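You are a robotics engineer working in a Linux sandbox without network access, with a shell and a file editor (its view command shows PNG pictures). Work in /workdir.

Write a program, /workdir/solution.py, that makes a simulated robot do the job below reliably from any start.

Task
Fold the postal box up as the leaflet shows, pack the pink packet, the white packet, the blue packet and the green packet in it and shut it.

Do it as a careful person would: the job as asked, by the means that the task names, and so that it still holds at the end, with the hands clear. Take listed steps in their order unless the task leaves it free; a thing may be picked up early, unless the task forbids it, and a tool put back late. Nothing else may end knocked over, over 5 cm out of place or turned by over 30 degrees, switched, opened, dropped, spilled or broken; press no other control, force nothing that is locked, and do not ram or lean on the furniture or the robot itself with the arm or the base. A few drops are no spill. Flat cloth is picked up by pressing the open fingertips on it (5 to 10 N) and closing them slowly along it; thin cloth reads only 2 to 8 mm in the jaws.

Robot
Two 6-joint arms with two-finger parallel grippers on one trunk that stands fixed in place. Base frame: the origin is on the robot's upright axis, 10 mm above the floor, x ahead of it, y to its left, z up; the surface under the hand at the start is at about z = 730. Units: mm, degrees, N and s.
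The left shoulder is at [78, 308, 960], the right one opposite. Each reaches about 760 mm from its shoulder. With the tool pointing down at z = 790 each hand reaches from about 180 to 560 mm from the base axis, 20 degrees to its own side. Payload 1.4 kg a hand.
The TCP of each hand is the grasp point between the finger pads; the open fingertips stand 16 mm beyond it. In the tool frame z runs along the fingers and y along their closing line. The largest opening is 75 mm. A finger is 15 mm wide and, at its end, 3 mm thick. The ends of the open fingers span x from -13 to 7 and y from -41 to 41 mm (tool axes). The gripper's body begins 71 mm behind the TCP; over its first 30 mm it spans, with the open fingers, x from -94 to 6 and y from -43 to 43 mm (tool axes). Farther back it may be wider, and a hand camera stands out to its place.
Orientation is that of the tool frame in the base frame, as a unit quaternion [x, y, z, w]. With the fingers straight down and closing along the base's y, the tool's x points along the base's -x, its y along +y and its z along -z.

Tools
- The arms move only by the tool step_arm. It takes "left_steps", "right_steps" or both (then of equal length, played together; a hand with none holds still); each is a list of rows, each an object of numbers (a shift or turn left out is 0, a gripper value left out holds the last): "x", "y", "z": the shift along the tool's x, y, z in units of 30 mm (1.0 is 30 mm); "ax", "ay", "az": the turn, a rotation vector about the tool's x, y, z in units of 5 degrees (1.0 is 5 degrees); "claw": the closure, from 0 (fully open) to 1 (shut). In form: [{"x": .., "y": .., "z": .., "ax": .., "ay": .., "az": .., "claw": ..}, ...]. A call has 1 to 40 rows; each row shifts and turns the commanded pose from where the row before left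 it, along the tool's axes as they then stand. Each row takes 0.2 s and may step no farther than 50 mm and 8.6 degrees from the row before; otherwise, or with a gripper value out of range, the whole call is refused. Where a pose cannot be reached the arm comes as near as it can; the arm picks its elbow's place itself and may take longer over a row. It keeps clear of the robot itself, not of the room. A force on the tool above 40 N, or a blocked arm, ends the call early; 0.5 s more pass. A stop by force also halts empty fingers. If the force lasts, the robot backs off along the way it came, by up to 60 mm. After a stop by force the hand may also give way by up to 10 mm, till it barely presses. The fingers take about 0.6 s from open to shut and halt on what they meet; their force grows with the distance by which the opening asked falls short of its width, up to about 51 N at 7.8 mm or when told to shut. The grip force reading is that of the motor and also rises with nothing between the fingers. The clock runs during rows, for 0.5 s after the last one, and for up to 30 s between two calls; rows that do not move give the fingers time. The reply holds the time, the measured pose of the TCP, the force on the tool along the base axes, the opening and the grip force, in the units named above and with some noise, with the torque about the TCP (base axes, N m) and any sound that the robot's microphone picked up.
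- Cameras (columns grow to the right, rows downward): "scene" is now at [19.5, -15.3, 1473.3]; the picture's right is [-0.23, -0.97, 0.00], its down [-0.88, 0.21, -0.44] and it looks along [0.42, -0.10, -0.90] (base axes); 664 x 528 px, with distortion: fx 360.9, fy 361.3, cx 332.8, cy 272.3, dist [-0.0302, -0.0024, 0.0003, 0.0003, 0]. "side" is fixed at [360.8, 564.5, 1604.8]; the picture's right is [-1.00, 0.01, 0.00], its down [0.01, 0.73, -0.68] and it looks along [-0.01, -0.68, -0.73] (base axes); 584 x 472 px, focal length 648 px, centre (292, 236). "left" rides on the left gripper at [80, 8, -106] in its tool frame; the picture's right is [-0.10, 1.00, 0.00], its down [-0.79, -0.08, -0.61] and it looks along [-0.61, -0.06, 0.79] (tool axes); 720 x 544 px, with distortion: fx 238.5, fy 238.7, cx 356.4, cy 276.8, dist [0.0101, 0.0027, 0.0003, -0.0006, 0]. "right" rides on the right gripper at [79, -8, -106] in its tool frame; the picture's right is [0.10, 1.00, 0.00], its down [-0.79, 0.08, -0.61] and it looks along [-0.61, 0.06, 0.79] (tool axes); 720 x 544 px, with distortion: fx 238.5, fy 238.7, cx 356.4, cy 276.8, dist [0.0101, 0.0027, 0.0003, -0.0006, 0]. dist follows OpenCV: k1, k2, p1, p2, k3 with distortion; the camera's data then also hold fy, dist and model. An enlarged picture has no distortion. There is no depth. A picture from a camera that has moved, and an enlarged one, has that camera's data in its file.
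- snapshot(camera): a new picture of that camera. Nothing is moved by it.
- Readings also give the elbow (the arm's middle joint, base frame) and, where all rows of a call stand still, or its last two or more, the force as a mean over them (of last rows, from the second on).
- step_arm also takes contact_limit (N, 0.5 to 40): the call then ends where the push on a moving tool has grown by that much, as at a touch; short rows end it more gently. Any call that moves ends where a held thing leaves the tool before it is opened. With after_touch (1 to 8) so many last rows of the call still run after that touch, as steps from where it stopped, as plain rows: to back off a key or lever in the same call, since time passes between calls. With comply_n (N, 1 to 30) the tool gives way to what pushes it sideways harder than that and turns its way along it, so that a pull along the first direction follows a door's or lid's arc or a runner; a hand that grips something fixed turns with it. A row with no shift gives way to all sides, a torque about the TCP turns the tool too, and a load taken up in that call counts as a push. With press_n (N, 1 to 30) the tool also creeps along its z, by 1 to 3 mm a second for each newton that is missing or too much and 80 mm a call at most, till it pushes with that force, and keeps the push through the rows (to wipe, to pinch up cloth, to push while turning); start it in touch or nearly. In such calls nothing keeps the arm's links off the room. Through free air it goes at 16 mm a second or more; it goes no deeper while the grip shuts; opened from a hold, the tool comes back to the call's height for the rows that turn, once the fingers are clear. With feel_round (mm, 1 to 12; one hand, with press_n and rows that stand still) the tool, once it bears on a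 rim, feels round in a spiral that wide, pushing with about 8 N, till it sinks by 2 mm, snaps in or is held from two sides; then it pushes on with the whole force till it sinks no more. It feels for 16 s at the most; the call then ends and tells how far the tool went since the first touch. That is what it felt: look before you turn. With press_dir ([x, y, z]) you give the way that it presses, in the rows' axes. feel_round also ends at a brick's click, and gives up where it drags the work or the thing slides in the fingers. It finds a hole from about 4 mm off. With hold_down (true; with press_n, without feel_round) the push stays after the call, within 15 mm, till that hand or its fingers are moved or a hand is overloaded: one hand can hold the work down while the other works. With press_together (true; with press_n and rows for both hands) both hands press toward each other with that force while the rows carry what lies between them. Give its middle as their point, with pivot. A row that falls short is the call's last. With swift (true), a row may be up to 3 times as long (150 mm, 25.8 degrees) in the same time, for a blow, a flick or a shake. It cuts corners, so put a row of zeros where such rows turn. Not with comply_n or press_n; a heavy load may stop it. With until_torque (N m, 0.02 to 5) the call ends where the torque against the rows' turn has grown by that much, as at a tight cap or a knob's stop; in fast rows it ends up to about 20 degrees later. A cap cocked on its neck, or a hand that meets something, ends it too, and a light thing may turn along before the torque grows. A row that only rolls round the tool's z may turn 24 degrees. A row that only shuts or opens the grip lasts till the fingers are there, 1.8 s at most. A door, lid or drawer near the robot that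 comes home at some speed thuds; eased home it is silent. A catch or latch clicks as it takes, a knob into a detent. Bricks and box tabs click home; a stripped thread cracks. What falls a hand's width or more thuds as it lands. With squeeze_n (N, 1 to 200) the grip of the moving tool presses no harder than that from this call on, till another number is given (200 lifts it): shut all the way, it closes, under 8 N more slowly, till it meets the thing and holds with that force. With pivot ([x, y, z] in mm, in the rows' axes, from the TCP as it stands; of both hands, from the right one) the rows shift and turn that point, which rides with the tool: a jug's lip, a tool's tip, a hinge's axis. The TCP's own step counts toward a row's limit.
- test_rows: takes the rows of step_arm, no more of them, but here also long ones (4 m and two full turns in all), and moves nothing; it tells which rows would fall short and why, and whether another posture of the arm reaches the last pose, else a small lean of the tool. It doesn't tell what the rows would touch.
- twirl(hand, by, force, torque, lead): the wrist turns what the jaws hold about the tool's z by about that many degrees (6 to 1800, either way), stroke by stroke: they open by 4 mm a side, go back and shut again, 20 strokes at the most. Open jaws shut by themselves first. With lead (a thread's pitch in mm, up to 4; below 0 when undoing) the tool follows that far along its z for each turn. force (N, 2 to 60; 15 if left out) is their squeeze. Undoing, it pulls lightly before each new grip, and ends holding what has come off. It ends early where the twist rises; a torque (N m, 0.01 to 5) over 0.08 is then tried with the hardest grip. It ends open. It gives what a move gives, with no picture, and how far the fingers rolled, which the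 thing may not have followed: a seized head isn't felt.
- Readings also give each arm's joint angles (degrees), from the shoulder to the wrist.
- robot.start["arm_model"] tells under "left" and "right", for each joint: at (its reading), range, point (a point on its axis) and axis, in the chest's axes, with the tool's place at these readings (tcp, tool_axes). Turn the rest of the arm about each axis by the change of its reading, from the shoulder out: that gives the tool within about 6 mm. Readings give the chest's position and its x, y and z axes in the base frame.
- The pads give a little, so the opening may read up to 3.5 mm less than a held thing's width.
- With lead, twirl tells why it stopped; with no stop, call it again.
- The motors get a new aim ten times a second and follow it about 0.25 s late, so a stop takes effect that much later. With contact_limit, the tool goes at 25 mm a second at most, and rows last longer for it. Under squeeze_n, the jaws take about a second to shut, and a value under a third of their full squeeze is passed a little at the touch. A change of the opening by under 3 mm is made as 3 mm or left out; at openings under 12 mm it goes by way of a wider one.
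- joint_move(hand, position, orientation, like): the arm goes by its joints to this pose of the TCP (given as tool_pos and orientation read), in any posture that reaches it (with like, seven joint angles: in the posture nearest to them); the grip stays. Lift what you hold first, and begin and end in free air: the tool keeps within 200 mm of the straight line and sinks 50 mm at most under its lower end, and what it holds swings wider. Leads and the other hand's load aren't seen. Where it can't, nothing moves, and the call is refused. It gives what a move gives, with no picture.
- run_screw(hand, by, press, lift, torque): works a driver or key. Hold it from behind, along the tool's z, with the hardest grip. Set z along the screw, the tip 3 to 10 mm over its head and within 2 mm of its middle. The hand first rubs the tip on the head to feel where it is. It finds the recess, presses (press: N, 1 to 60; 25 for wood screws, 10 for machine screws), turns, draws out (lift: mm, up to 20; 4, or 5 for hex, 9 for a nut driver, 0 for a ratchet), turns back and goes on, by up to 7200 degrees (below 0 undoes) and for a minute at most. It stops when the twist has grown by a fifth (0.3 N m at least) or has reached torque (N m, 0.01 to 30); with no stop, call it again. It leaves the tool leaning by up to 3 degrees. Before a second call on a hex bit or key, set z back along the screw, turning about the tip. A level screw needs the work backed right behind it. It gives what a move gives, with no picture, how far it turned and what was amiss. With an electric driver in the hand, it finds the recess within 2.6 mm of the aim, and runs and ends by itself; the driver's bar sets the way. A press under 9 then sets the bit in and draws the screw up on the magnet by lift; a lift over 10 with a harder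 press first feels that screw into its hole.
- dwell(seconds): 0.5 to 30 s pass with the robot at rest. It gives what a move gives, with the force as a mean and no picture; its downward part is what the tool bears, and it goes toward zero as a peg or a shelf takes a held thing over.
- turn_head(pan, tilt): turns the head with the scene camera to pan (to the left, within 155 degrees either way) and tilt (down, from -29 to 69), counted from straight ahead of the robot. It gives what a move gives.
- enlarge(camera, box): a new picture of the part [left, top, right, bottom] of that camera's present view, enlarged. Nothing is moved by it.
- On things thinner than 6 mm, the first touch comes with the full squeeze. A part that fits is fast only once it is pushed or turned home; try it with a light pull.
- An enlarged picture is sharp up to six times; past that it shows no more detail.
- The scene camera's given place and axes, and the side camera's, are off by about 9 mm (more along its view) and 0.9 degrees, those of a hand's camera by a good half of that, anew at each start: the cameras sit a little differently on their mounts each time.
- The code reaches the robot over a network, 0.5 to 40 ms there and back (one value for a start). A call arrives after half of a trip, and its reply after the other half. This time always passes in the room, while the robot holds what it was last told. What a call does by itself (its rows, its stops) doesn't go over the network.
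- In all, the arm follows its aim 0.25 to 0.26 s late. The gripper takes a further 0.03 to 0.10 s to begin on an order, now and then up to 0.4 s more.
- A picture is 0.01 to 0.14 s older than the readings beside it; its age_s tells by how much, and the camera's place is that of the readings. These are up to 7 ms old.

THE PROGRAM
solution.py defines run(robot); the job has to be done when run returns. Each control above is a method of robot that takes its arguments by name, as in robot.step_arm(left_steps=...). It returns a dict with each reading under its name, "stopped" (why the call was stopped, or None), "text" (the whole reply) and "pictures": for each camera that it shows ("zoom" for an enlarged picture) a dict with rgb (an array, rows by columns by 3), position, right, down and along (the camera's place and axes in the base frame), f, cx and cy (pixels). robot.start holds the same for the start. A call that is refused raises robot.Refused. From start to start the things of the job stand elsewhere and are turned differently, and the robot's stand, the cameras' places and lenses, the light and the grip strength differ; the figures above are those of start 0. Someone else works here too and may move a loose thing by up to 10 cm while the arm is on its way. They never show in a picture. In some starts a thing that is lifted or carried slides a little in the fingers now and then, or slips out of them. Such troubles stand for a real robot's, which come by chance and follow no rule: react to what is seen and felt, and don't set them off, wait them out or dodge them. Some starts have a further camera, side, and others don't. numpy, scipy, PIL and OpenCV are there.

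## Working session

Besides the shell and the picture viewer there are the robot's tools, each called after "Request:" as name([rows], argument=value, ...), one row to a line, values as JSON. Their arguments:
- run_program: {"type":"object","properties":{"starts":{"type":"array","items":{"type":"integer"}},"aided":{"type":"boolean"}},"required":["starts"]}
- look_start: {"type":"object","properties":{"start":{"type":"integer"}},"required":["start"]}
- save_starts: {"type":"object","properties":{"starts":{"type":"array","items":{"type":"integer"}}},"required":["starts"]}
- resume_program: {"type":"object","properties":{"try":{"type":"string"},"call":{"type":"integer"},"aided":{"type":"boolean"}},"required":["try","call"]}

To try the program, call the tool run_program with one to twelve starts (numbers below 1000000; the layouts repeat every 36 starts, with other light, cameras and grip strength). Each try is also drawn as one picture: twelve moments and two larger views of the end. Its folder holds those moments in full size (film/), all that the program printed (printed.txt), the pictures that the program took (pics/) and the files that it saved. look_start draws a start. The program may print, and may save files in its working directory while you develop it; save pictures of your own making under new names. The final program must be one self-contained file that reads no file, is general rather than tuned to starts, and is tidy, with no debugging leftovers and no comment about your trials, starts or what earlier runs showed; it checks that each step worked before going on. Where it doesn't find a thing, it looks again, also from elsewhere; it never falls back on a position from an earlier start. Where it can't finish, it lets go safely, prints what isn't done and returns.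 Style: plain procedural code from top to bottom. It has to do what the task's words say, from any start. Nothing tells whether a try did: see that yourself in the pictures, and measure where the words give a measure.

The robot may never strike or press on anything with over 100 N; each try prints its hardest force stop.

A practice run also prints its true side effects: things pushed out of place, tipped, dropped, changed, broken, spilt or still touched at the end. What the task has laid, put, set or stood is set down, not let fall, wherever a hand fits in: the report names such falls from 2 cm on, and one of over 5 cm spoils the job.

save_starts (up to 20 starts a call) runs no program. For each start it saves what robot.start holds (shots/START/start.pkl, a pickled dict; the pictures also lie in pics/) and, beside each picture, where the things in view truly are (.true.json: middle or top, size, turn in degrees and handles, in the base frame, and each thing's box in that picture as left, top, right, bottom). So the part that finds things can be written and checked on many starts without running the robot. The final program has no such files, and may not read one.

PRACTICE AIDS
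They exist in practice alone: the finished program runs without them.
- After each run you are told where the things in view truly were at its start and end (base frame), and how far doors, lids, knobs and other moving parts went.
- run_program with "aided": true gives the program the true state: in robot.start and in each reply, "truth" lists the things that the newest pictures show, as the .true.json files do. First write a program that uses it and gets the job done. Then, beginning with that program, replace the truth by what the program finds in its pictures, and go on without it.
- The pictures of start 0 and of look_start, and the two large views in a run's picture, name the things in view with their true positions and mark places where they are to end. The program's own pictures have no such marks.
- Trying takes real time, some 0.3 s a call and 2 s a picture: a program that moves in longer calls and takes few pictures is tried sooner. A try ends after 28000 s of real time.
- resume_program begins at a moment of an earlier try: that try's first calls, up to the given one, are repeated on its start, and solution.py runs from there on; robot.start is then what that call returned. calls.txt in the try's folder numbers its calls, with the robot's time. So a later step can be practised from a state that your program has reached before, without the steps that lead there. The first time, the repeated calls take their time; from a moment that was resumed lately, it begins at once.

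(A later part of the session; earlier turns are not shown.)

```bash
cd /workdir && cat solution.py && wc -l src/*.py dev/harness.py dev/dry.py
```

```text
exec(open('/workdir/dev/harness.py').read())
def run(robot):
    robot=begin(robot,39,'front');see()
    S['watch']=()
    tow(choose(tow_moves(['front'],between(EYE,inv(S['box'])@flat_pose(470,25,50),40,10))));park(*SIDE);see()
    checkpoint('towed')
    S['trace']=1
    for n in ('left wing','right wing','flap'):
        for k in range(3):
            for roll in (42,34,28):
                m=choose(stroke_moves(n,168,(0,-25,25),roll))
                if m: break
            if not m: log('none',n);break
            stroke(m);S['folds'][n]=m['folds'][n][-1];see()
            if S['folds'][n]>78: break
    park(*SIDE);sidez(120,(-150,0,30))
    checkpoint('wings')
  176 src/a_geometry.py
   85 src/b_box.py
  102 src/c_camera.py
  105 src/d_move.py
  230 src/e_room.py
  279 src/h_fold.py
   99 dev/harness.py
   29 dev/dry.py
 1105 total
```

```bash
cd /workdir && cat src/a_geometry.py src/b_box.py src/d_move.py
```

```text
import re
from itertools import product

import cv2
import numpy as np
from scipy.optimize import least_squares
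from scipy.spatial.distance import cdist
from scipy.spatial.transform import Rotation

inv = np.linalg.inv
norm = np.linalg.norm
EYE = np.eye(4)

# What the program knows at present: readings, calibration, the box and its surroundings.
S = {}


class GiveUp(Exception):
    """A step cannot be done."""


# ---------------------------------------------------------------- rigid transforms

def turn(axis, degrees):
    """4x4 turn(s) about coordinate axis 0, 1 or 2."""
    a = np.radians(degrees)
    m = np.zeros(np.shape(a) + (4, 4)) + EYE
    i, j = (axis + 1) % 3, (axis + 2) % 3
    m[..., i, i] = m[..., j, j] = np.cos(a)
    m[..., j, i] = np.sin(a)
    m[..., i, j] = -np.sin(a)
    return m


def shift(*xyz):
    """4x4 shift(s), from three numbers or an array of vectors."""
    v = np.asarray(xyz if len(xyz) == 3 else xyz[0], float)
    m = np.zeros(v.shape[:-1] + (4, 4)) + EYE
    m[..., :3, 3] = v
    return m


def motion(x):
    """4x4 from a shift and a rotation vector in degrees."""
    m = shift(x[:3])
    m[:3, :3] = cv2.Rodrigues(np.radians(np.asarray(x[3:6], float)))[0]
    return m


def unmotion(m):
    return np.r_[m[:3, 3], np.degrees(Rotation.from_matrix(m[:3, :3]).as_rotvec())]


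def carry(m, points):
    return np.asarray(points, float) @ m[:3, :3].T + m[:3, 3]


def unit(v):
    v = np.asarray(v, float)
    return v / (norm(v, axis=-1, keepdims=True) + 1e-9)


def flat_pose(x, y, yaw):
    return shift(x, y, 0) @ turn(2, yaw)


def flat_numbers(m):
    return np.array([m[0, 3], m[1, 3], np.degrees(np.arctan2(m[1, 0], m[0, 0]))])


def between(a, b, step, turn_step=6.0):
    """Poses along the straight line from a (left out) to b."""
    spin = unmotion(inv(a) @ b)[3:]
    way = b[:3, 3] - a[:3, 3]
    n = int(max(norm(way) / step, norm(spin) / turn_step)) + 1
    return [shift(way * k / n) @ a @ motion(np.r_[0, 0, 0, spin * k / n]) for k in range(1, n + 1)]


# ---------------------------------------------------------------- the arms

SIDE = {"left": 1, "right": -1}
OTHER = {"left": "right", "right": "left"}
JOINT_LOW = np.array([-148, -88, 2, -88, 2, -118.0])
JOINT_HIGH = np.array([173, 118, 175, 88, 178, 118.0])
TOOL = shift(166.3, 0, -44) @ turn(1, 90)
TIP = shift(0, 0, 14)


def arm_frames(hand, q):
    """Frames of the six links and of the TCP, counted from the arm's foot."""
    s = SIDE[hand]
    q = np.asarray(q, float)
    frames = [turn(2, -s * q[..., 0])]
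    for link in (shift(20, 0, 0) @ turn(1, q[..., 1]),
                 shift(0, 0, 264) @ turn(1, q[..., 2] - 90),
                 shift(245, 0, 60) @ turn(1, q[..., 3]),
                 shift(74, 0, 0) @ turn(2, s * (q[..., 4] - 90)),
                 turn(0, -s * q[..., 5]), TOOL):
        frames.append(frames[-1] @ link)
    return frames


def arm_joints(hand, tcp):
    """Joint angles for TCP pose(s) counted from the arm's foot; NaN where out of reach."""
    s = SIDE[hand]
    wrist = tcp @ inv(TOOL)
    x, y, z = np.moveaxis(wrist[..., :3, 3], -1, 0)
    swing = np.degrees(np.arctan2(y, x))
    m = turn(2, -swing) @ wrist
    yaw = np.arcsin(np.clip(m[..., 1, 0], -1, 1))
    pitch = np.arctan2(-m[..., 2, 0], m[..., 0, 0])
    roll = np.arctan2(-m[..., 1, 2], m[..., 1, 1])
    out = np.hypot(x, y) - 20 - 74 * np.cos(pitch)
    up = z + 74 * np.sin(pitch)
    fore = np.hypot(245, 60)
    c = (out ** 2 + up ** 2 - 264 ** 2 - fore ** 2) / (2 * 264 * fore)
    bend = np.arccos(np.where(np.abs(c) < 1, c, np.nan))
    shoulder = np.degrees(np.arctan2(out, up) - np.arctan2(fore * np.sin(bend), 264 + fore * c))
    elbow = np.degrees(bend + np.arctan2(60, 245))
    return np.stack([-s * swing, shoulder, elbow, np.degrees(pitch) - shoulder - elbow + 90,
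                     90 + s * np.degrees(yaw), -s * np.degrees(roll)], -1)


def foot(hand):
    return shift(60, 300 * SIDE[hand], 960)


def weight_torques(hand, q):
    """Rough torque (N m) of the arm's own weight on each joint."""
    f = arm_frames(hand, q)
    masses = [(1, 1.3, (0, 0, 132)), (2, 1.0, (122, 0, 30)), (3, 0.45, (74, 0, 0)),
              (4, 0.35, (10, 0, 0)), (5, 0.6, (75, 0, -10))]
    torques = np.zeros(np.shape(q))
    for link, mass, centre in masses:
        at = f[link] @ np.r_[centre, 1]
        for j in range(1, min(link, 4) + 1):
            axis = f[j][..., :3, 1] if j < 4 else SIDE[hand] * f[j][..., :3, 2]
            lever = at[..., :3] - f[j][..., :3, 3]
            torques[..., j] += 0.00981 * mass * (axis[..., 1] * lever[..., 0] - axis[..., 0] * lever[..., 1])
    return torques


# An arm's calibration: its foot (6), joint offsets (6), sag per N m (6), camera mount (6).
CAL_MEAN = np.r_[np.zeros(12), 0, 0.05, 0.04, 0.35, 0.9, 0, np.zeros(6)]
CAL_SPREAD = np.r_[12, 12, 15, 1, 1, 1.5, 0.01, 1, 1, 2.5, 2.5, 3,
                   0.001, 0.02, 0.03, 0.2, 0.5, 0.001, 3, 3, 6, 0.4, 0.4, 0.4]


def true_foot(hand, cal):
    return shift(0, 0, -S["table_z"]) @ foot(hand) @ motion(cal[:6])


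def true_frames(hand, q, cal=None):
    """Link and TCP frames in the table frame, for joint readings q."""
    cal = S["cal"][hand] if cal is None else cal
    base = true_foot(hand, cal)
    return [base @ f for f in arm_frames(hand, q + cal[6:12] + cal[12:18] * weight_torques(hand, q))]


def tip_pose(hand, q=None):
    """Pose of the point midway between the fingertips, in the table frame."""
    return true_frames(hand, S["q"][hand] if q is None else q)[-1] @ TIP


def tip_joints(hand, tip):
    """Joint readings at which the fingertips truly have the given pose(s)."""
    cal = S["cal"][hand]
    q = arm_joints(hand, inv(true_foot(hand, cal)) @ np.asarray(tip) @ inv(TIP)) - cal[6:12]
    return q - cal[12:18] * weight_torques(hand, q)


def joint_room(q):
    """Degrees left to the nearest joint limit (a stretched elbow counts as one)."""
    low = JOINT_LOW + [0, 0, 20, 0, 15, 0]
    high = JOINT_HIGH - [0, 0, 0, 0, 15, 0]
    return np.nan_to_num(np.minimum(q - low, high - q), nan=-99).min(-1)
# ---------------------------------------------------------------- the box

# Box frame: origin under the middle of the floor, x to the front wall, y to the right side, z up.
CARD = 3.0
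PACKETS = {"pink": (70, 44, 26), "white": (72, 42, 19), "blue": (66, 46, 21), "green": (68, 42, 28)}


def mirrored(half):
    return half + [(x, -y) for x, y in half[::-1]]


def list_panels():
    """name: (parent, point on the crease, way from the crease outward, outline in the flat blank)."""
    panels = {
        "floor": (None, None, None, mirrored([(91.6, 106.5), (-91.6, 106.5)])),
        "front": ("floor", (91.6, 0), (1, 0), mirrored([(139.6, 108), (91.6, 108)])),
        "top": ("front", (139.6, 0), (1, 0), mirrored([(146.4, 103.6), (139.6, 104)])),
        "inner": ("top", (146.4, 0), (1, 0), mirrored([(192.6, 41.5), (195.5, 43), (195.5, 75), (192.6, 76.5),
                                                       (192.6, 100.8), (146.4, 103.6)])),
        "back": ("floor", (-91.6, 0), (-1, 0), mirrored([(-91.6, 106.5), (-139.6, 106.5)])),
        "lid": ("back", (-139.6, 0), (-1, 0), mirrored([(-139.6, 102.5), (-312.5, 102.5)])),
        "flap": ("lid", (-312.5, 0), (-1, 0), mirrored([(-312.5, 97.4), (-352.3, 85.4)])),
    }
    for s, name in ((1, "right "), (-1, "left ")):
        for part, parent, crease, way, outline in (
                ("side", "floor", (0, 106.5), (0, 1),
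                 [(88.2, 106.5), (88.2, 154.5), (-88.2, 154.5), (-88.2, 106.5)]),
                ("front ear", name + "side", (88.2, 131), (1, 0),
                 [(88.2, 110), (148.2, 110), (148.2, 142.5), (128.4, 152.5), (88.2, 152.5)]),
                ("back ear", name + "side", (-88.2, 131), (-1, 0),
                 [(-88.2, 152.5), (-123.4, 152.5), (-143.5, 142.5), (-143.5, 110), (-88.2, 110)]),
                ("wing", "lid", (-226, 102.1), (0, 1),
                 [(-145, 102.5), (-146.8, 109.3), (-155.7, 121.3), (-170.7, 132.2), (-189.5, 142),
                  (-290.3, 142), (-305.8, 102.5)])):
            panels[name + part] = (parent, (crease[0], s * crease[1]), (way[0], s * way[1]),
                                   [(x, s * y) for x, y in outline][::s])
    return panels


PANELS = list_panels()
# A crease's frame in the flat blank: x along it, y out across its panel, z toward the box's inside.
CREASES = {name: shift(*at, CARD / 2) @ turn(2, np.degrees(np.arctan2(way[1], way[0])) - 90)
           for name, (parent, at, way, _) in PANELS.items() if parent}


def crease_turn(name, degrees):
    return CREASES[name] @ turn(0, degrees) @ inv(CREASES[name])


def panel_poses(box, folds):
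    """For each panel, the transform from the flat blank to where the panel now is."""
    poses = {"floor": box}
    for name, (parent, _, _, _) in PANELS.items():
        if parent:
            poses[name] = poses[parent] @ crease_turn(name, folds.get(name, 0.0))
    return poses


def crease_frame(name, folds=None):
    """The crease's frame in the box frame, turned with its panel."""
    return panel_poses(EYE, {**S["folds"], **(folds or {})})[name] @ CREASES[name]


def in_blank(point):
    return any(cv2.pointPolygonTest(np.float32(p[3]), (float(point[0]), float(point[1])), False) >= 0
               for p in PANELS.values())


def list_rim():
    """Points along the flat blank's outer rim, with their outward normals."""
    points, normals = [], []
    for _, _, _, outline in PANELS.values():
        corners = np.array(outline, float)
        for a, b in zip(corners, np.roll(corners, -1, 0)):
            length, way = norm(b - a), unit(b - a)
            out = np.array([way[1], -way[0]])
            for t in np.linspace(3, length - 3, int(length / 4)) if length > 9 else []:
                p = a + way * t
                if not any(in_blank(p + out * d) for d in (1, 4, 8)):
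                    points.append([*p, CARD])
                    normals.append([*out, 0])
    return np.array(points), np.array(normals)


RIM, RIM_OUT = list_rim()
# ---------------------------------------------------------------- moving

def read_tcp(reply, hand):
    m = shift(reply[hand + "_tool_pos"])
    m[:3, :3] = Rotation.from_quat(reply[hand + "_orientation"]).as_matrix()
    return m


def take_readings(reply):
    """Note joint angles (sharpened by the finer position reading) and openings."""
    S["reply"] = reply
    for hand in SIDE:
        q = np.delete(reply[hand + "_joint angles"], 2)
        places = (foot(hand) @ arm_frames(hand, q + np.vstack([np.zeros(6), 0.01 * np.eye(6)]))[-1])[:, :3, 3]
        slope = (places[1:] - places[0]).T / 0.01
        miss = reply[hand + "_tool_pos"] - places[0]
        S["q"][hand] = q + slope.T @ np.linalg.solve(slope @ slope.T + 2 * np.eye(3), miss)
        S["width"][hand] = reply[hand + "_width"]


def step_row(a, b):
    x = unmotion(inv(a) @ b) / [30, 30, 30, 5, 5, 5]
    return dict(zip(("x", "y", "z", "ax", "ay", "az"), map(float, x)))


def play(hand, path, jaws=None, carrying=False, **options):
    """Send a hand along a list of joint aims, one row each. False if it was stopped on the way."""
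    poses = [S["aim"][hand]]
    for tcp in foot(hand) @ arm_frames(hand, path)[-1]:
        poses += between(poses[-1], tcp, 45, 8)
    grips = [{}] * len(poses)
    if jaws is not None:
        widths = np.interp(np.linspace(0, 1, len(poses)), np.linspace(0, 1, np.size(jaws)), np.ravel(jaws))
        grips = [{"claw": float(np.clip(1 - width / 75, 0, 1))} for width in widths]
    todo = list(zip(poses, grips))[1:]
    resumed = 0
    while todo:
        todo[:1] = [(pose, todo[0][1]) for pose in between(S["aim"][hand], todo[0][0], 46, 8.2)]
        part = todo[:40]
        starts = [S["aim"][hand]] + [pose for pose, _ in part]
        rows = [{**step_row(start, pose), **grip} for start, (pose, grip) in zip(starts, part)]
        reply = S["robot"].step_arm(**{hand + "_steps": rows}, **options)
        take_readings(reply)
        if not reply["stopped"] and "out of reach" not in reply["text"]:
            S["aim"][hand], todo = part[-1][0], todo[40:]
            continue
        log("STOPPED", reply["stopped"])
        S["aim"][hand] = read_tcp(reply, hand)
        # Card that stops touching both fingers also ends a call; that is no reason to give up.
        left_at = re.search(r"row (\d+).*left the tool", reply["stopped"] or "")
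        resumed += 1
        if carrying or not left_at or resumed > 4:
            return False
        todo = todo[min(int(left_at.group(1)), len(part)) - 1:]
    return True


def aimed_joints(hand):
    return arm_joints(hand, inv(foot(hand)) @ S["aim"][hand])


def aimed_tip(hand):
    return tip_pose(hand, aimed_joints(hand))


# The joints are springs with friction: N m per degree, and degrees that each trails its aim.
STIFFNESS = np.array([1.4, 1.4, 1.4, 0.175, 0.175, 0.175])
TRAIL = np.array([0.25, 0.8, 0.7, 0.45, 0.5, 0.45])
MOST_LEAD = np.array([4, 4, 4, 12, 12, 4])


def force_lead(hand, q, force, spot=(0, 0, 0)):
    """How far the aims must lead joint angles q for the hand to push with force at that spot of it."""
    tips = tip_pose(hand, q[:, None] + np.vstack([np.zeros(6), 0.01 * np.eye(6)]))
    places = tips[..., :3, 3] + (tips[..., :3, :3] * np.reshape(spot, (-1, 1, 1, 3))).sum(-1)
    levers = (places[:, 1:] - places[:, :1]) / np.radians(0.01) / 1000
    return (levers * np.reshape(force, (-1, 1, 3))).sum(-1) / STIFFNESS


def follow(hand, path, force=(0, 0, 0), spot=(0, 0, 0), lead=0.0, **options):
    """Take the joints along path, making up for friction, with the fingertips pushing with force."""
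    path = np.asarray(path)
    change = np.diff(np.vstack([S["want"][hand], path]), axis=0)
    change[0] = path[0] - S["q"][hand]
    aims = path + TRAIL * np.tanh(change / 0.08) + force_lead(hand, path, force, spot) + lead
    S["want"][hand] = path[-1]
    done = play(hand, np.clip(aims, JOINT_LOW + 0.5, JOINT_HIGH - 0.5), **options)
    if not done:
        S["want"][hand] = S["q"][hand]
    return done


def slide(hand, tips, step=10.0, force=(0, 0, 0), **options):
    """Take the fingertips in straight lines through the given poses, step mm a row."""
    poses = [tip_pose(hand, S["want"][hand])]
    for tip in np.reshape(tips, (-1, 4, 4)):
        poses += between(poses[-1], tip, step, min(6.0, step))
    path = tip_joints(hand, poses[1:])
    path = path[np.isfinite(path).all(1)]
    return len(path) > 0 and follow(hand, path, force, **options)


def set_jaws(hand, width, **options):
    row = {"claw": float(np.clip(1 - width / 75, 0, 1))}
    take_readings(S["robot"].step_arm(**{hand + "_steps": [row, {}]}, **options))
```

```bash
cd /workdir && cat src/e_room.py src/h_fold.py
```

```text
# ---------------------------------------------------------------- room to move

# The robot as balls: (link, x, y, z, radius) for the arm, (x, y, z, radius) from the fingertips for the hand.
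ARM_BALLS = [(1, 0, 0, 20, 50), (1, 0, 0, 105, 45), (1, 0, 0, 185, 45), (1, 0, 0, 264, 58), (2, 50, 0, 55, 52),
             (2, 115, 0, 60, 40), (2, 180, 0, 60, 38), (2, 245, 0, 60, 46), (3, 37, 0, 25, 40),
             (3, 74, 0, 60, 42), (3, 74, 0, 0, 38)]
PALM_BALLS = np.array([(-44, 0, -150, 31), (-44, 0, -122, 31), (-83, 0, -118, 18),
                       (10, 0, -138, 14), (45, 0, -138, 16), (87, 0, -136, 26)]
                      + [(x, y, -95, 19) for x in (-80, -44, -7) for y in (-30, 0, 30)], float)
BODY = len(ARM_BALLS) + len(PALM_BALLS)


def list_finger_balls():
    balls = []
    for depth in (1, 7, 14, 22, 31, 41, 52, 64, 76):
        radius = np.interp(depth, (0, 28, 70), (1, 3, 12))
        back = np.interp(depth, (0, 48, 60, 68), (-5, -48, -65, -92)) + radius
        for x in np.linspace(7 - radius, back, int((7 - radius - back) / (7 + radius)) + 2):
            balls += [(x, radius, -depth, radius), (x, -radius, -depth, radius)]
    return np.array(balls)


FINGER_BALLS = list_finger_balls()
OUTER_BALLS = np.r_[3:BODY, BODY + np.flatnonzero(np.isin(FINGER_BALLS[:, 2], (-1, -41, -76)))]
PARKED = np.array([-45, 10, 80, 80, 90, 0.0])


def placed(pose, balls):
    centres = balls[..., :3] @ np.swapaxes(pose[..., :3, :3], -1, -2) + pose[..., None, :3, 3]
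    return np.concatenate([centres, np.broadcast_to(balls[..., 3:], centres.shape[:-1] + (1,))], -1)


def finger_balls(width):
    return FINGER_BALLS + np.sign(FINGER_BALLS) * [0, 0.5, 0, 0] * np.asarray(width, float)[..., None, None]


def robot_balls(hand, q, width):
    """All balls of one arm, in the table frame: the first BODY of them are not fingers."""
    frames = true_frames(hand, q)
    tip = frames[-1] @ TIP
    return np.concatenate([placed(frames[ball[0]], np.array([ball[1:]], float)) for ball in ARM_BALLS]
                          + [placed(tip, PALM_BALLS), placed(tip, finger_balls(width))], -2)


def block_gaps(balls, pose, half):
    """Distance of each ball from a block with that middle pose and those half sizes."""
    beyond = np.abs((balls[..., :3] - pose[..., None, :3, 3]) @ pose[..., :3, :3]) - half
    outside = np.maximum(beyond, 0)
    return np.sqrt((outside * outside).sum(-1)) + np.minimum(beyond.max(-1), 0) - balls[..., 3]


def ball_gaps(balls, others):
    """Distance of each ball from the nearest of the others."""
    others = others.reshape(-1, 4)
    gaps = cdist(balls.reshape(-1, 4)[:, :3], others[:, :3]) - others[:, 3]
    return gaps.min(1).reshape(balls.shape[:-1]) - balls[..., 3]


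def trunk_blocks():
    """The robot's shoulder plate and the mast of its head."""
    return [(shift(40, 0, 830 - S["table_z"]), (120, 430, 30)), (shift(-30, 0, 1200 - S["table_z"]), (50, 40, 350))]


def panel_blocks(box, folds):
    blocks = {}
    for name, pose in panel_poses(box, folds).items():
        outline = np.array(PANELS[name][3])
        low, high = outline.min(0), outline.max(0)
        blocks[name] = (pose @ shift(*(low + high) / 2, CARD / 2), np.r_[(high - low) / 2, CARD / 2])
    return blocks


def work_blocks(box=None, folds=None):
    """The box's panels and the packets, as they are or as they would be."""
    blocks = panel_blocks(S["box"] if box is None else box, {**S["folds"], **(folds or {})})
    for name, pose in S["packets"].items():
        blocks[name] = (pose @ shift(0, 0, PACKETS[name][2] / 2), np.array(PACKETS[name]) / 2)
    return blocks


def spare_room(balls, blocks, touch=()):
    """Millimetres to spare for each pose of an arm. Its fingers may meet what touch names."""
    near = balls[..., 4:, :]
    own = norm(balls[..., 11:, None, :3] - balls[..., None, :3, :3], axis=-1).min(-1) - balls[..., 11:, 3] - 55
    spare = [own.min(-1)] + [block_gaps(near, *block).min(-1) - 8 for block in trunk_blocks() + S["obstacles"]]
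    gaps = {name: block_gaps(near, *block) for name, block in blocks.items()}
    gaps["table"] = near[..., 2] - near[..., 3]
    for name, gap in gaps.items():
        spare.append(1.5 * gap[..., :BODY - 4].min(-1) - 3)
        if name not in touch:
            spare.append(3 * gap[..., BODY - 4:].min(-1) - 3)
    return np.min(spare, axis=0)


def joint_line(a, b, step):
    return np.linspace(a, b, int(np.abs((b - a) * [1, 1, 1, 0.7, 0.6, 0.6]).max() / step) + 2)


def find_way(hand, goal):
    """Joint waypoints that take an arm to goal through free air, or None."""
    blocks, other = work_blocks(), OTHER[hand]
    others = robot_balls(other, np.array([S["q"][other], aimed_joints(other)]), S["width"][other])

    def spare(path):
        balls = robot_balls(hand, path, S["width"][hand])
        return np.minimum(spare_room(balls, blocks), ball_gaps(balls, others).min(-1) - 15)

    def free(a, b):
        path = joint_line(a, b, 1.5)
        from_ends = np.abs(path[:, None] - ends).max(-1)
        return (spare(path) > np.minimum((at_ends - 2 + 0.7 * from_ends).min(-1), 18)).all()

    ends = np.array([S["q"][hand], goal])
    at_ends = spare(ends)
    if free(*ends):
        return [goal]
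    rng = np.random.default_rng(0)
    trees = [[ends[0]]], [[ends[1]]]
    for k in range(400):
        grown, facing = trees[k % 2], trees[1 - k % 2]
        branch = grown[rng.integers(len(grown))]
        q = branch[-1] + rng.uniform(0.3, 1.5) * rng.normal([0, -10, -6, 8, 0, 0], [8, 6, 8, 12, 8, 12])
        if joint_room(q) > 2 and q[1] > -35 and free(branch[-1], q):
            grown.append(branch + [q])
            for rest in sorted(facing, key=lambda way: norm(way[-1] - q))[:2] + facing[-1:]:
                if free(q, rest[-1]):
                    return (grown[-1] + rest[::-1])[::1 - 2 * (k % 2)][1:]
    return None


def travel(hand, goal):
    """Take an arm to joint angles goal through free air."""
    for _ in range(3):
        way = find_way(hand, goal)
        if way is None:
            break
        way = [S["q"][hand]] + way
        if follow(hand, np.vstack([joint_line(a, b, 5)[1:] for a, b in zip(way, way[1:])])):
            return
    raise GiveUp(f"the {hand} arm finds no free way")


def park(*hands):
    for hand in hands:
        if np.abs(S["want"][hand] - PARKED).max() > 1:
            travel(hand, PARKED)


# A move is a dict: hand, tips (fingertip poses in the box frame, the first in free air), widths,
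# forces (box frame), touch, cost, and the folds or box poses that it brings about on the way.

def make_move(hand, tips, widths, touch, cost, forces=(0, 0, 0), **more):
    return dict(hand=hand, tips=np.array(tips), widths=np.broadcast_to(widths, len(tips)), touch=touch, cost=cost,
                forces=np.broadcast_to(forces, (len(tips), 3)), **more)


def within_reach(moves):
    """The moves that the joints allow, the most promising first."""
    found = []
    for hand in SIDE:
        own = [move for move in moves if move["hand"] == hand]
        if own:
            paths = tip_joints(hand, S["box"] @ np.concatenate([move["tips"] for move in own]))
            for move, path in zip(own, np.split(paths, np.cumsum([len(move["tips"]) for move in own]))):
                room = joint_room(path).min()
                if room > 2 and np.abs(np.diff(path, axis=0)).max() < 100:
                    found.append({**move, "path": path, "score": min(2 * room, 30) - move["cost"]})
    return sorted(found, key=lambda move: -move["score"])


def measure_room(move):
    """Note in move the room that it takes, and give the millimetres that it has to spare."""
    hand, path = move["hand"], move["path"]
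    aims = path + force_lead(hand, path, move["forces"] @ S["box"][:3, :3].T)
    balls, aimed = robot_balls(hand, path, move["widths"]), robot_balls(hand, aims, move["widths"])
    move["balls"] = np.concatenate([balls, aimed[np.abs(aims - path).max(1) > 1]])[:, OUTER_BALLS]
    blocks = work_blocks(S["box"] @ move.get("boxes", np.eye(4)), move.get("folds"))
    return min(spare_room(balls, blocks, move["touch"]).min(), 30,
               block_gaps(aimed[:, 4:], *trunk_blocks()[0]).min() - 8,
               10 * np.minimum(aims - JOINT_LOW - [0, 0, 15, 0, 5, 0], JOINT_HIGH - [0, 0, 0, 0, 5, 0] - aims).min())


def choose(moves, holds=None):
    """The best move, with the best of the holds for the other hand under "hold". None if nothing fits."""
    best, best_score = None, -np.inf
    holds_of = {}
    for move in within_reach(moves)[:400]:
        if move["score"] + 30 <= best_score + 3:
            break
        spare, other = measure_room(move), OTHER[move["hand"]]
        if spare <= 0 or move["score"] + spare <= best_score:
            continue
        if holds is None:
            best, best_score = move, move["score"] + spare
            continue
        if other not in holds_of:
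            rated = [(measure_room(hold), hold) for hold in within_reach([h for h in holds if h["hand"] == other])]
            holds_of[other] = [pair for pair in rated if pair[0] > 0]
        for hold_spare, hold in holds_of[other]:
            score = move["score"] + hold["score"] - 30
            if score + min(spare, hold_spare) > best_score:
                both = min(spare, hold_spare, ball_gaps(hold["balls"][1:], move["balls"]).min() - 15)
                if both > 0 and score + both > best_score:
                    best, best_score = {**move, "hold": hold}, score + both
    return best and {**best, "score": best_score}


def begin_move(move):
    """Bring the hand, with the right opening, to the move's first pose."""
    hand = move["hand"]
    if abs(S["width"][hand] - move["widths"][0]) > 2:
        set_jaws(hand, move["widths"][0])
    goal = tip_joints(hand, S["box"] @ move["tips"][0])
    travel(hand, goal if joint_room(goal) > -3 else move["path"][0])


def go_through(move, first, last, step=4.0, **options):
    """Play the move's poses first to last, with its forces, step mm a row."""
    tips, forces, widths = [], [], []
    for i in range(first, last + 1):
        part = between(move["tips"][max(i - 1, 0)], move["tips"][i], step, min(step, 6))
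        tips += part
        forces += list(np.linspace(move["forces"][max(i - 1, 0)], move["forces"][i], len(part) + 1)[1:])
        widths += list(np.linspace(move["widths"][max(i - 1, 0)], move["widths"][i], len(part) + 1)[1:])
    path = tip_joints(move["hand"], S["box"] @ np.array(tips))
    if not np.isfinite(path).all():
        return False
    options.setdefault("jaws", widths)
    return follow(move["hand"], path, np.array(forces) @ S["box"][:3, :3].T,
                  np.outer(widths, (0, move.get("finger", 0) / 2, 0)), **options)
# ---------------------------------------------------------------- folding

def pointing(heading, lean=0.0):
    """Fingers down, camera toward heading, leaning by lean within the fingers' own plane (positive:
    the camera rises). The lower corner of the fingertips lies at the origin."""
    return turn(2, heading) @ turn(1, -lean) @ turn(0, 180) @ shift(np.interp(lean, (-4, 4), (-6, 4)), 0, 0)


def floor_holds(places, press=16.0):
    """Ways to hold the box down with the shut fingertips on flat card."""
    holds = []
    for hand, (x, y), heading, lean, roll in product(SIDE, places, range(0, 360, 30), (-40, -20, 0, 20), (-35, -18, 0, 18, 35)):
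        tip = shift(x, y, CARD) @ turn(2, heading) @ turn(0, roll) @ pointing(0, lean)
        holds.append(make_move(hand, [shift(0, 0, 65) @ tip, shift(0, 0, 8) @ tip, tip, tip], 0,
                               ("table", "floor", "back", "lid"), np.hypot(lean + 10, roll) * press / 60,
                               [(0, 0, 0)] * 3 + [(0, 0, -press)]))
    return holds


def take_hold(hold):
    begin_move(hold)
    return go_through(hold, 1, 1, 12) and go_through(hold, 2, 2, 2.5) and go_through(hold, 3, 3)


def leave_hold(hold):
    slide(hold["hand"], tip_pose(hold["hand"]))
    slide(hold["hand"], shift(0, 0, 65) @ tip_pose(hold["hand"]), 10)


def wall_grips(names, places=(0, -45, 45), leans=(-35, -20, -5, 10), out=22):
    """(name, fingertip pose, cost) for each way to take one of those standing panels from above."""
    return [(name, crease_frame(name) @ shift(along, out, 3.4 * (name == "front")) @ turn(0, -90)
             @ pointing(heading, lean), abs(lean + 5) / 4 + abs(along) / 15)
            for name, along, heading, lean in product(names, places, (0, 180), leans)]


def tow_moves(names, way):
    """Take a standing panel and lead the box through the poses of way (counted from where it is)."""
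    boxes = np.array([EYE, EYE, *way, way[-1]])
    lifts = shift(np.outer([55, *[0] * (len(boxes) - 2), 55], (0, 0, 1)))
    return [make_move(hand, lifts @ boxes @ grip, 36, FRONT + (name,), cost, boxes=boxes)
            for hand, (name, grip, cost) in product(SIDE, wall_grips(names))]


def tow(move):
    hand, last = move["hand"], len(move["tips"]) - 1
    park(OTHER[hand])
    begin_move(move)
    if go_through(move, 1, 1, 8):
        set_jaws(hand, 0, squeeze_n=25)
        go_through(move, 2, last - 1, 5, jaws=0)
    set_jaws(hand, 36, squeeze_n=200)
    slide(hand, shift(0, 0, 55) @ tip_pose(hand))
    S["box"] = S["box"] @ move["boxes"][-1]


def panel_length(name):
    return carry(inv(CREASES[name]), np.c_[PANELS[name][3], np.zeros(len(PANELS[name][3]))])[:, 1].max()


def stroke_moves(name, end, places, most_roll):
    """One fingertip bears on the flat card while the other takes the panel's edge up as the hand rolls."""
    start, length = max(S["folds"][name], 0), panel_length(name)
    inside = min(71 - length * np.cos(np.radians(start)) - 0.08 * start, length + 4)
    overlap = min(length * np.sin(np.radians(start)) + 1, length - 22)
    angles = np.linspace(start, end, 60)
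    edge = (length - 1.5j) * np.exp(1j * np.radians(angles)) + inside - 1.5j
    rolls = np.degrees(np.angle(edge) - np.arcsin(np.minimum((overlap - 1.5) / np.abs(edge), 1)))
    face = np.maximum.accumulate(angles - rolls > 90)
    tip = (length - overlap - 1.5j) * np.exp(1j * np.radians(angles)) + inside - 1.5j
    rolls = np.where(face, np.degrees(np.angle(tip)), rolls)
    widths = (np.where(face, tip, edge) * np.exp(-1j * np.radians(rolls))).real
    used = np.linspace(0, np.argmax(np.r_[rolls, 999] > most_roll) - 1, 9).astype(int)
    angles, rolls, widths = angles[used], rolls[used], widths[used]
    angles = np.r_[[start] * 4, angles, [max(start, 0.6 * (angles[-1] - 13))] * 2]
    rolls, widths = np.r_[[rolls[0]] * 4, rolls, 20, 20], np.r_[[75] * 4, widths, 75, 75]
    spans = shift(0, -inside, 1.5) @ turn(0, rolls) @ shift(np.outer(widths / 2, (0, 1, 0)))
    spans[:, 2, 3] += np.r_[65, 8, [0] * 11, 3, 55]
    crease = crease_frame(name, {name: 0})
    push = crease[:3, :3] @ (0, -5, -20)
    forces = [(0, 0, 0)] * 3 + [push * (0, 0, 1)] + [push] * 9 + [(0, 0, 0)] * 2
    return [make_move(hand, crease @ shift(along, 0, 0) @ spans @ pointing(heading, lean), widths,
                      ("table", PANELS[name][0], name, "front"), abs(lean) / 4 + abs(along) / 15, forces,
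                      finger=0.9 if heading == 0 else -0.9, folds={name: angles})
            for hand, along, heading, lean in product(SIDE, places, (0, 180), (-30, -18, -6, 6, 18, 30))]


def stroke(move):
    hand = move["hand"]
    log("stroke", hand, move["score"], move["path"][3], move["widths"][4:13])
    park(OTHER[hand])
    begin_move(move)
    if go_through(move, 1, 1, 12) and go_through(move, 2, 2, 2.5) and go_through(move, 3, 3):
        trace(move, 3)
        go_through(move, 4, 4, jaws=move["widths"][4] - 12, squeeze_n=12)
        for i in range(5, 13):
            go_through(move, i, i, 2.5, jaws=max(move["widths"][i] - 12, 0))
            trace(move, i)
    set_jaws(hand, 75)
    go_through(move, 13, 14, 8, jaws=75, squeeze_n=200)


def list_finger_edges():
    """Points along the four long edges of the shut fingers."""
    depth = np.r_[0:30:1.5, 30:71:4]
    half = np.interp(depth, (0, 28, 70), (2, 6, 24))
    back = np.interp(depth, (0, 48, 60, 68), (-5, -48, -65, -92))
    return np.vstack([np.c_[x + 0 * depth, y, -depth] for x in (7, back) for y in (half, -half)])


FINGER_EDGES = list_finger_edges()
LIES = np.array([turn(2, toward) @ turn(1, tilt) @ turn(2, spin - toward) @ turn(0, 180)
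                 for tilt, every in ((0, 360), (18, 60), (35, 30), (50, 30), (65, 30))
                 for toward in range(0, 360, every) for spin in range(0, 360, 30)])


def crease_moment(name, degrees):
    """Rough moment (N mm) with which a crease resists being bent on to that angle."""
    length = np.ptp(carry(inv(CREASES[name]), np.c_[PANELS[name][3], np.zeros(len(PANELS[name][3]))])[:, 0])
    rest = S["folds"][name]
    return 1.14 * length * np.clip((degrees - rest) / (19 + 0.52 * rest), 0, 1)


def push_moves(name, folds, pushes, spots, shares=(0,), touch=()):
    """Push on a panel's outer face with the shut fingertips while the folds go through the given angles.
    A spot is counted along and out from the crease; the hand turns by a share of what the panel turns."""
    frames = crease_frame(name, folds)
    count = len(frames)
    corners = carry(inv(CREASES[name]), np.c_[PANELS[name][3], np.zeros(len(PANELS[name][3]))])
    low, high = corners.min(0), corners.max(0)
    forces = np.vstack([np.zeros((2, 3)), np.reshape(pushes, (-1, 1)) * frames[:, :3, 2], np.zeros((2, 3))])
    padded = {key: np.r_[angles[0], angles[0], angles, angles[-1], angles[-1]] for key, angles in folds.items()}
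    moves = []
    for share, (along, out) in product(shares, spots):
        spins = [motion(np.r_[0, 0, 0, share * unmotion(frame @ inv(frames[count // 2]))[3:]]) for frame in frames]
        lies = np.array(spins) @ LIES[:, None]
        lies = lies[lies[:, :, 2, 2].max(1) < 0]
        x, y, z = np.moveaxis(np.swapaxes(frames[:, :3, :3], 1, 2) @ lies[..., :3, :3] @ FINGER_EDGES.T, -2, 0)
        over = (x + along > low[0]) & (x + along < high[0]) & (y + out > low[1]) & (y + out < high[1])
        off = np.where(over, z, 0).max(-1)
        tips = shift((frames @ (along, out, -CARD / 2, 1))[:, :3] - off[..., None] * frames[:, :3, 2]) @ lies
        backward = unit(-frames[0, :3, 2] * (1, 1, frames[0, 2, 2] < 0) - 0.5 * tips[:, 0, :3, 2] * (1, 1, 0))
        before = shift((12 + 14 * max(frames[0, 2, 2], 0)) * backward) @ tips[:, 0]
        after = shift(-15 * frames[-1, :3, 2]) @ tips[:, -1] @ shift(0, 0, -10)
        tips = np.concatenate([np.stack([shift(0, 0, 25) @ before @ shift(0, 0, -25), before], 1), tips,
                               np.stack([after, shift(0, 0, 30) @ after @ shift(0, 0, -25)], 1)], 1)
        sunk = np.maximum(1.5 - (tips[..., 2, :3] @ FINGER_EDGES.T).min(-1) - tips[..., 2, 3], 0)
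        tips[..., 2, 3] += sunk
        across = norm(np.cross(tips[..., :3, 2], forces), axis=-1).max(1)
        costs = 1.5 * off.max(1) + 2 * across + 3 * sunk.max(1) + abs(along - spots[0][0]) / 15
        moves += [make_move(hand, tip, 0, ("table", name, *touch), cost, forces, folds=padded)
                  for tip, cost, worst in zip(tips, costs, off.max(1)) if worst < 18 for hand in SIDE]
    return moves


def bear_through(move, first, last, jaws=None, floating=()):
    """Play poses one at a time, adding to the aims what the joints were held back by."""
    hand, hold = move["hand"], move.get("hold")
    lead, braced = np.zeros(6), np.zeros(3)
    for i in list(range(first, last + 1)) + [last]:
        brace = -0.6 * move["forces"][i] * (1, 1, 0)
        if hold and norm(brace - braced) > 1.5:
            braced = brace
            follow(hold["hand"], [S["want"][hold["hand"]]], S["box"][:3, :3] @ (hold["forces"][-1] + brace))
        path = tip_joints(hand, S["box"] @ move["tips"][i:i + 1])
        if not follow(hand, path, S["box"][:3, :3] @ move["forces"][i], lead=lead, jaws=move["widths"][i] if jaws is None else jaws):
            return False
        if i in floating:
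            rise = tip_pose(hand)[2, 3] - move["tips"][i][2, 3]
            path = tip_joints(hand, shift(0, 0, rise) @ S["box"] @ move["tips"][i:i + 1])
        lead = np.clip(lead + 0.8 * (path[0] - S["q"][hand]), -MOST_LEAD, MOST_LEAD)
        trace(move, i)
    return True


def push(moves, holds, leaving=2):
    move = choose(moves, holds)
    if move is None:
        return False
    hand, hold = move["hand"], move.get("hold")
    log("push", hand, move["score"], move["cost"], move["path"][2], move["path"][-3], move["tips"][2][:3, 2], move["tips"][2][:3, 0])
    park(*SIDE)
    if hold:
        take_hold(hold)
    begin_move(move)
    last = len(move["tips"]) - 1 - leaving
    if go_through(move, 1, 1, 10):
        bear_through(move, 2, last)
    tell("pushed")
    go_through(move, last + 1, last + leaving, 6)
    if hold:
        leave_hold(hold)
    return True


FRONT = ("table", "front", "top", "inner", "left front ear", "right front ear")


def front_moves(rows):
    """Moves across the front wall. A row: x, z and tilt of the hand, opening, push along x and z, three folds."""
    x, z, tilt, width, fx, fz, front, top, inner = np.array(rows, float).T
    spans = shift(np.c_[x, 0 * x, z]) @ turn(1, tilt)
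    return [make_move(hand, shift(0, along, 0) @ spans @ pointing(heading, lean), width, FRONT,
                      abs(lean) / 3 + abs(along) / 5, np.c_[fx, 0 * x, fz],
                      folds={"front": front, "top": top, "inner": inner})
            for hand, along, heading, lean in product(SIDE, (0, -22, 22), (90, -90), (-25, -12, 0, 12, 25))]


def on_inner_wall(front, top, inner, out):
    return carry(crease_frame("inner", {"front": front, "top": top, "inner": inner}), (0, out, -CARD / 2))[[0, 2]]


def moved(row, x, z):
    return (row[0] + x, row[1] + z, row[2], row[3], 0, 0, *row[6:])


def stand_moves():
    """Push the inner wall up by its edge and right over, while the front wall stays down."""
    rows = []
    now = [S["folds"][name] for name in ("front", "top", "inner")]
    steps = (3, 17, 8, 5), (5, 26, 13, 5.5), (5, 38, 16, 5), (4, 52, 16, 4), (2, 68, 14, 3.5)
    for *folds, push in [(*now, 0)] + [step for step in steps if sum(step[:3]) > min(sum(now) + 6, 80)]:
        x, z = on_inner_wall(*folds, 46.2)
        rows.append((x + 2, max(z - 9, 1), 0, 0, -push, 0, *folds))
    for *folds, fx, fz in ((0, 86, 14, -4, -2), (0, 104, 14, -3.5, -3), (0, 118, 17, -3, -5), (0, 120, 33, -2, -6),
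                           (0, 120, 50, -1, -6), (0, 120, 68, 0, -6)):
        x, z = on_inner_wall(*folds, 37)
        rows.append((x + 2, z, 0, 0, fx, fz, *folds))
    back = [(*on_inner_wall(*folds, 37) + (4, 3), 0, 0, 0, 0, *folds)
            for folds in ((0, 100, 55), (0, 80, 45), (0, 62, 32), (0, 45, 25))]
    return front_moves([moved(rows[0], 12, 50), moved(rows[0], 9, 3), *rows, *back, moved(back[-1], 10, 45)])


def raise_moves():
    """Grip the standing inner wall and draw the front wall up by it."""
    now = [S["folds"][name] for name in ("front", "top", "inner")]
    edge, root = on_inner_wall(*now, 46.2), on_inner_wall(*now, -5)
    rows = [((edge[0] + root[0]) / 2, z, 0, 40, 0, 0, *now) for z in (edge[1] + 35, root[1] + 20)]
    for front in np.linspace(now[0], 70, 6):
        top, inner, a = 60 - 0.35 * front, 30 - 0.35 * front, np.radians(front)
        pull = 6 * (front > now[0])
        rows.append((*on_inner_wall(front, top, inner, 14) - (1.5, 0), -0.3 * front, 3,
                     -pull * np.sin(a), pull * np.cos(a), front, top, inner))
    return front_moves(rows + [(125, 56, -5, 3, 0, 0, 45, 40, 10), (122, 115, 0, 45, 0, 0, 38, 50, 20)])


def raise_front(move):
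    hand = move["hand"]
    begin_move(move)
    if go_through(move, 1, 1, 6) and go_through(move, 2, 2, 2):
        set_jaws(hand, 0)
        st(hand)
        bear_through(move, 3, 7, jaws=0)
        go_through(move, 8, 8, jaws=0)
    set_jaws(hand, 45)
    go_through(move, 9, 9, 8)


def span_row(outer, tilt, width, *rest):
    """A row of front_moves from the place of the outer fingertip."""
    a = np.radians(tilt)
    return (outer[0] - width / 2 * np.cos(a), outer[1] + width / 2 * np.sin(a), tilt, width, *rest)


def roll_moves():
    """The outer finger stands the front wall up and stays there; the other rolls the inner wall down."""
    now = [S["folds"][name] for name in ("front", "top", "inner")]
    rows = [span_row((93.1 + 48 * np.cos(np.radians(front)), 28), 0, 75, -push, 0, front, *now[1:])
            for front, push in zip(np.linspace(now[0], 82, 4), (0, 2, 3.5, 4.5))]
    rows += [span_row((96, 30), tilt, width, -7, 0, 84, *now[1:]) for tilt, width in ((20, 75), (40, 75), (44, 48))]
    for *folds, out, height, fx, fz in ((86, 32, 68, 28, 30, -5, -1), (88, 32, 88, 28, 30, -3, -4),
                                        (89, 35, 105, 28, 30, -2, -4)):
        outer = (93.1 + height * np.cos(np.radians(folds[0])), height)
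        x, z = on_inner_wall(*folds, out) - outer
        rows.append(span_row(outer, np.degrees(np.arctan2(z, -x)), np.hypot(x, z), fx, fz, *folds))
    for tilt, width, fx, fz, top in S['plan']:
        rows.append(span_row((93.1, 26), tilt, width, fx, fz, 90, top, 180 - tilt - top))
    rows = [moved(rows[0], 10, 55), moved(rows[0], 10, 0)] + rows
    return front_moves(rows + [(88, 20, 0, 32, 0, 0, 90, 90, 90), (88, 110, 0, 32, 0, 0, 90, 90, 90)])
```

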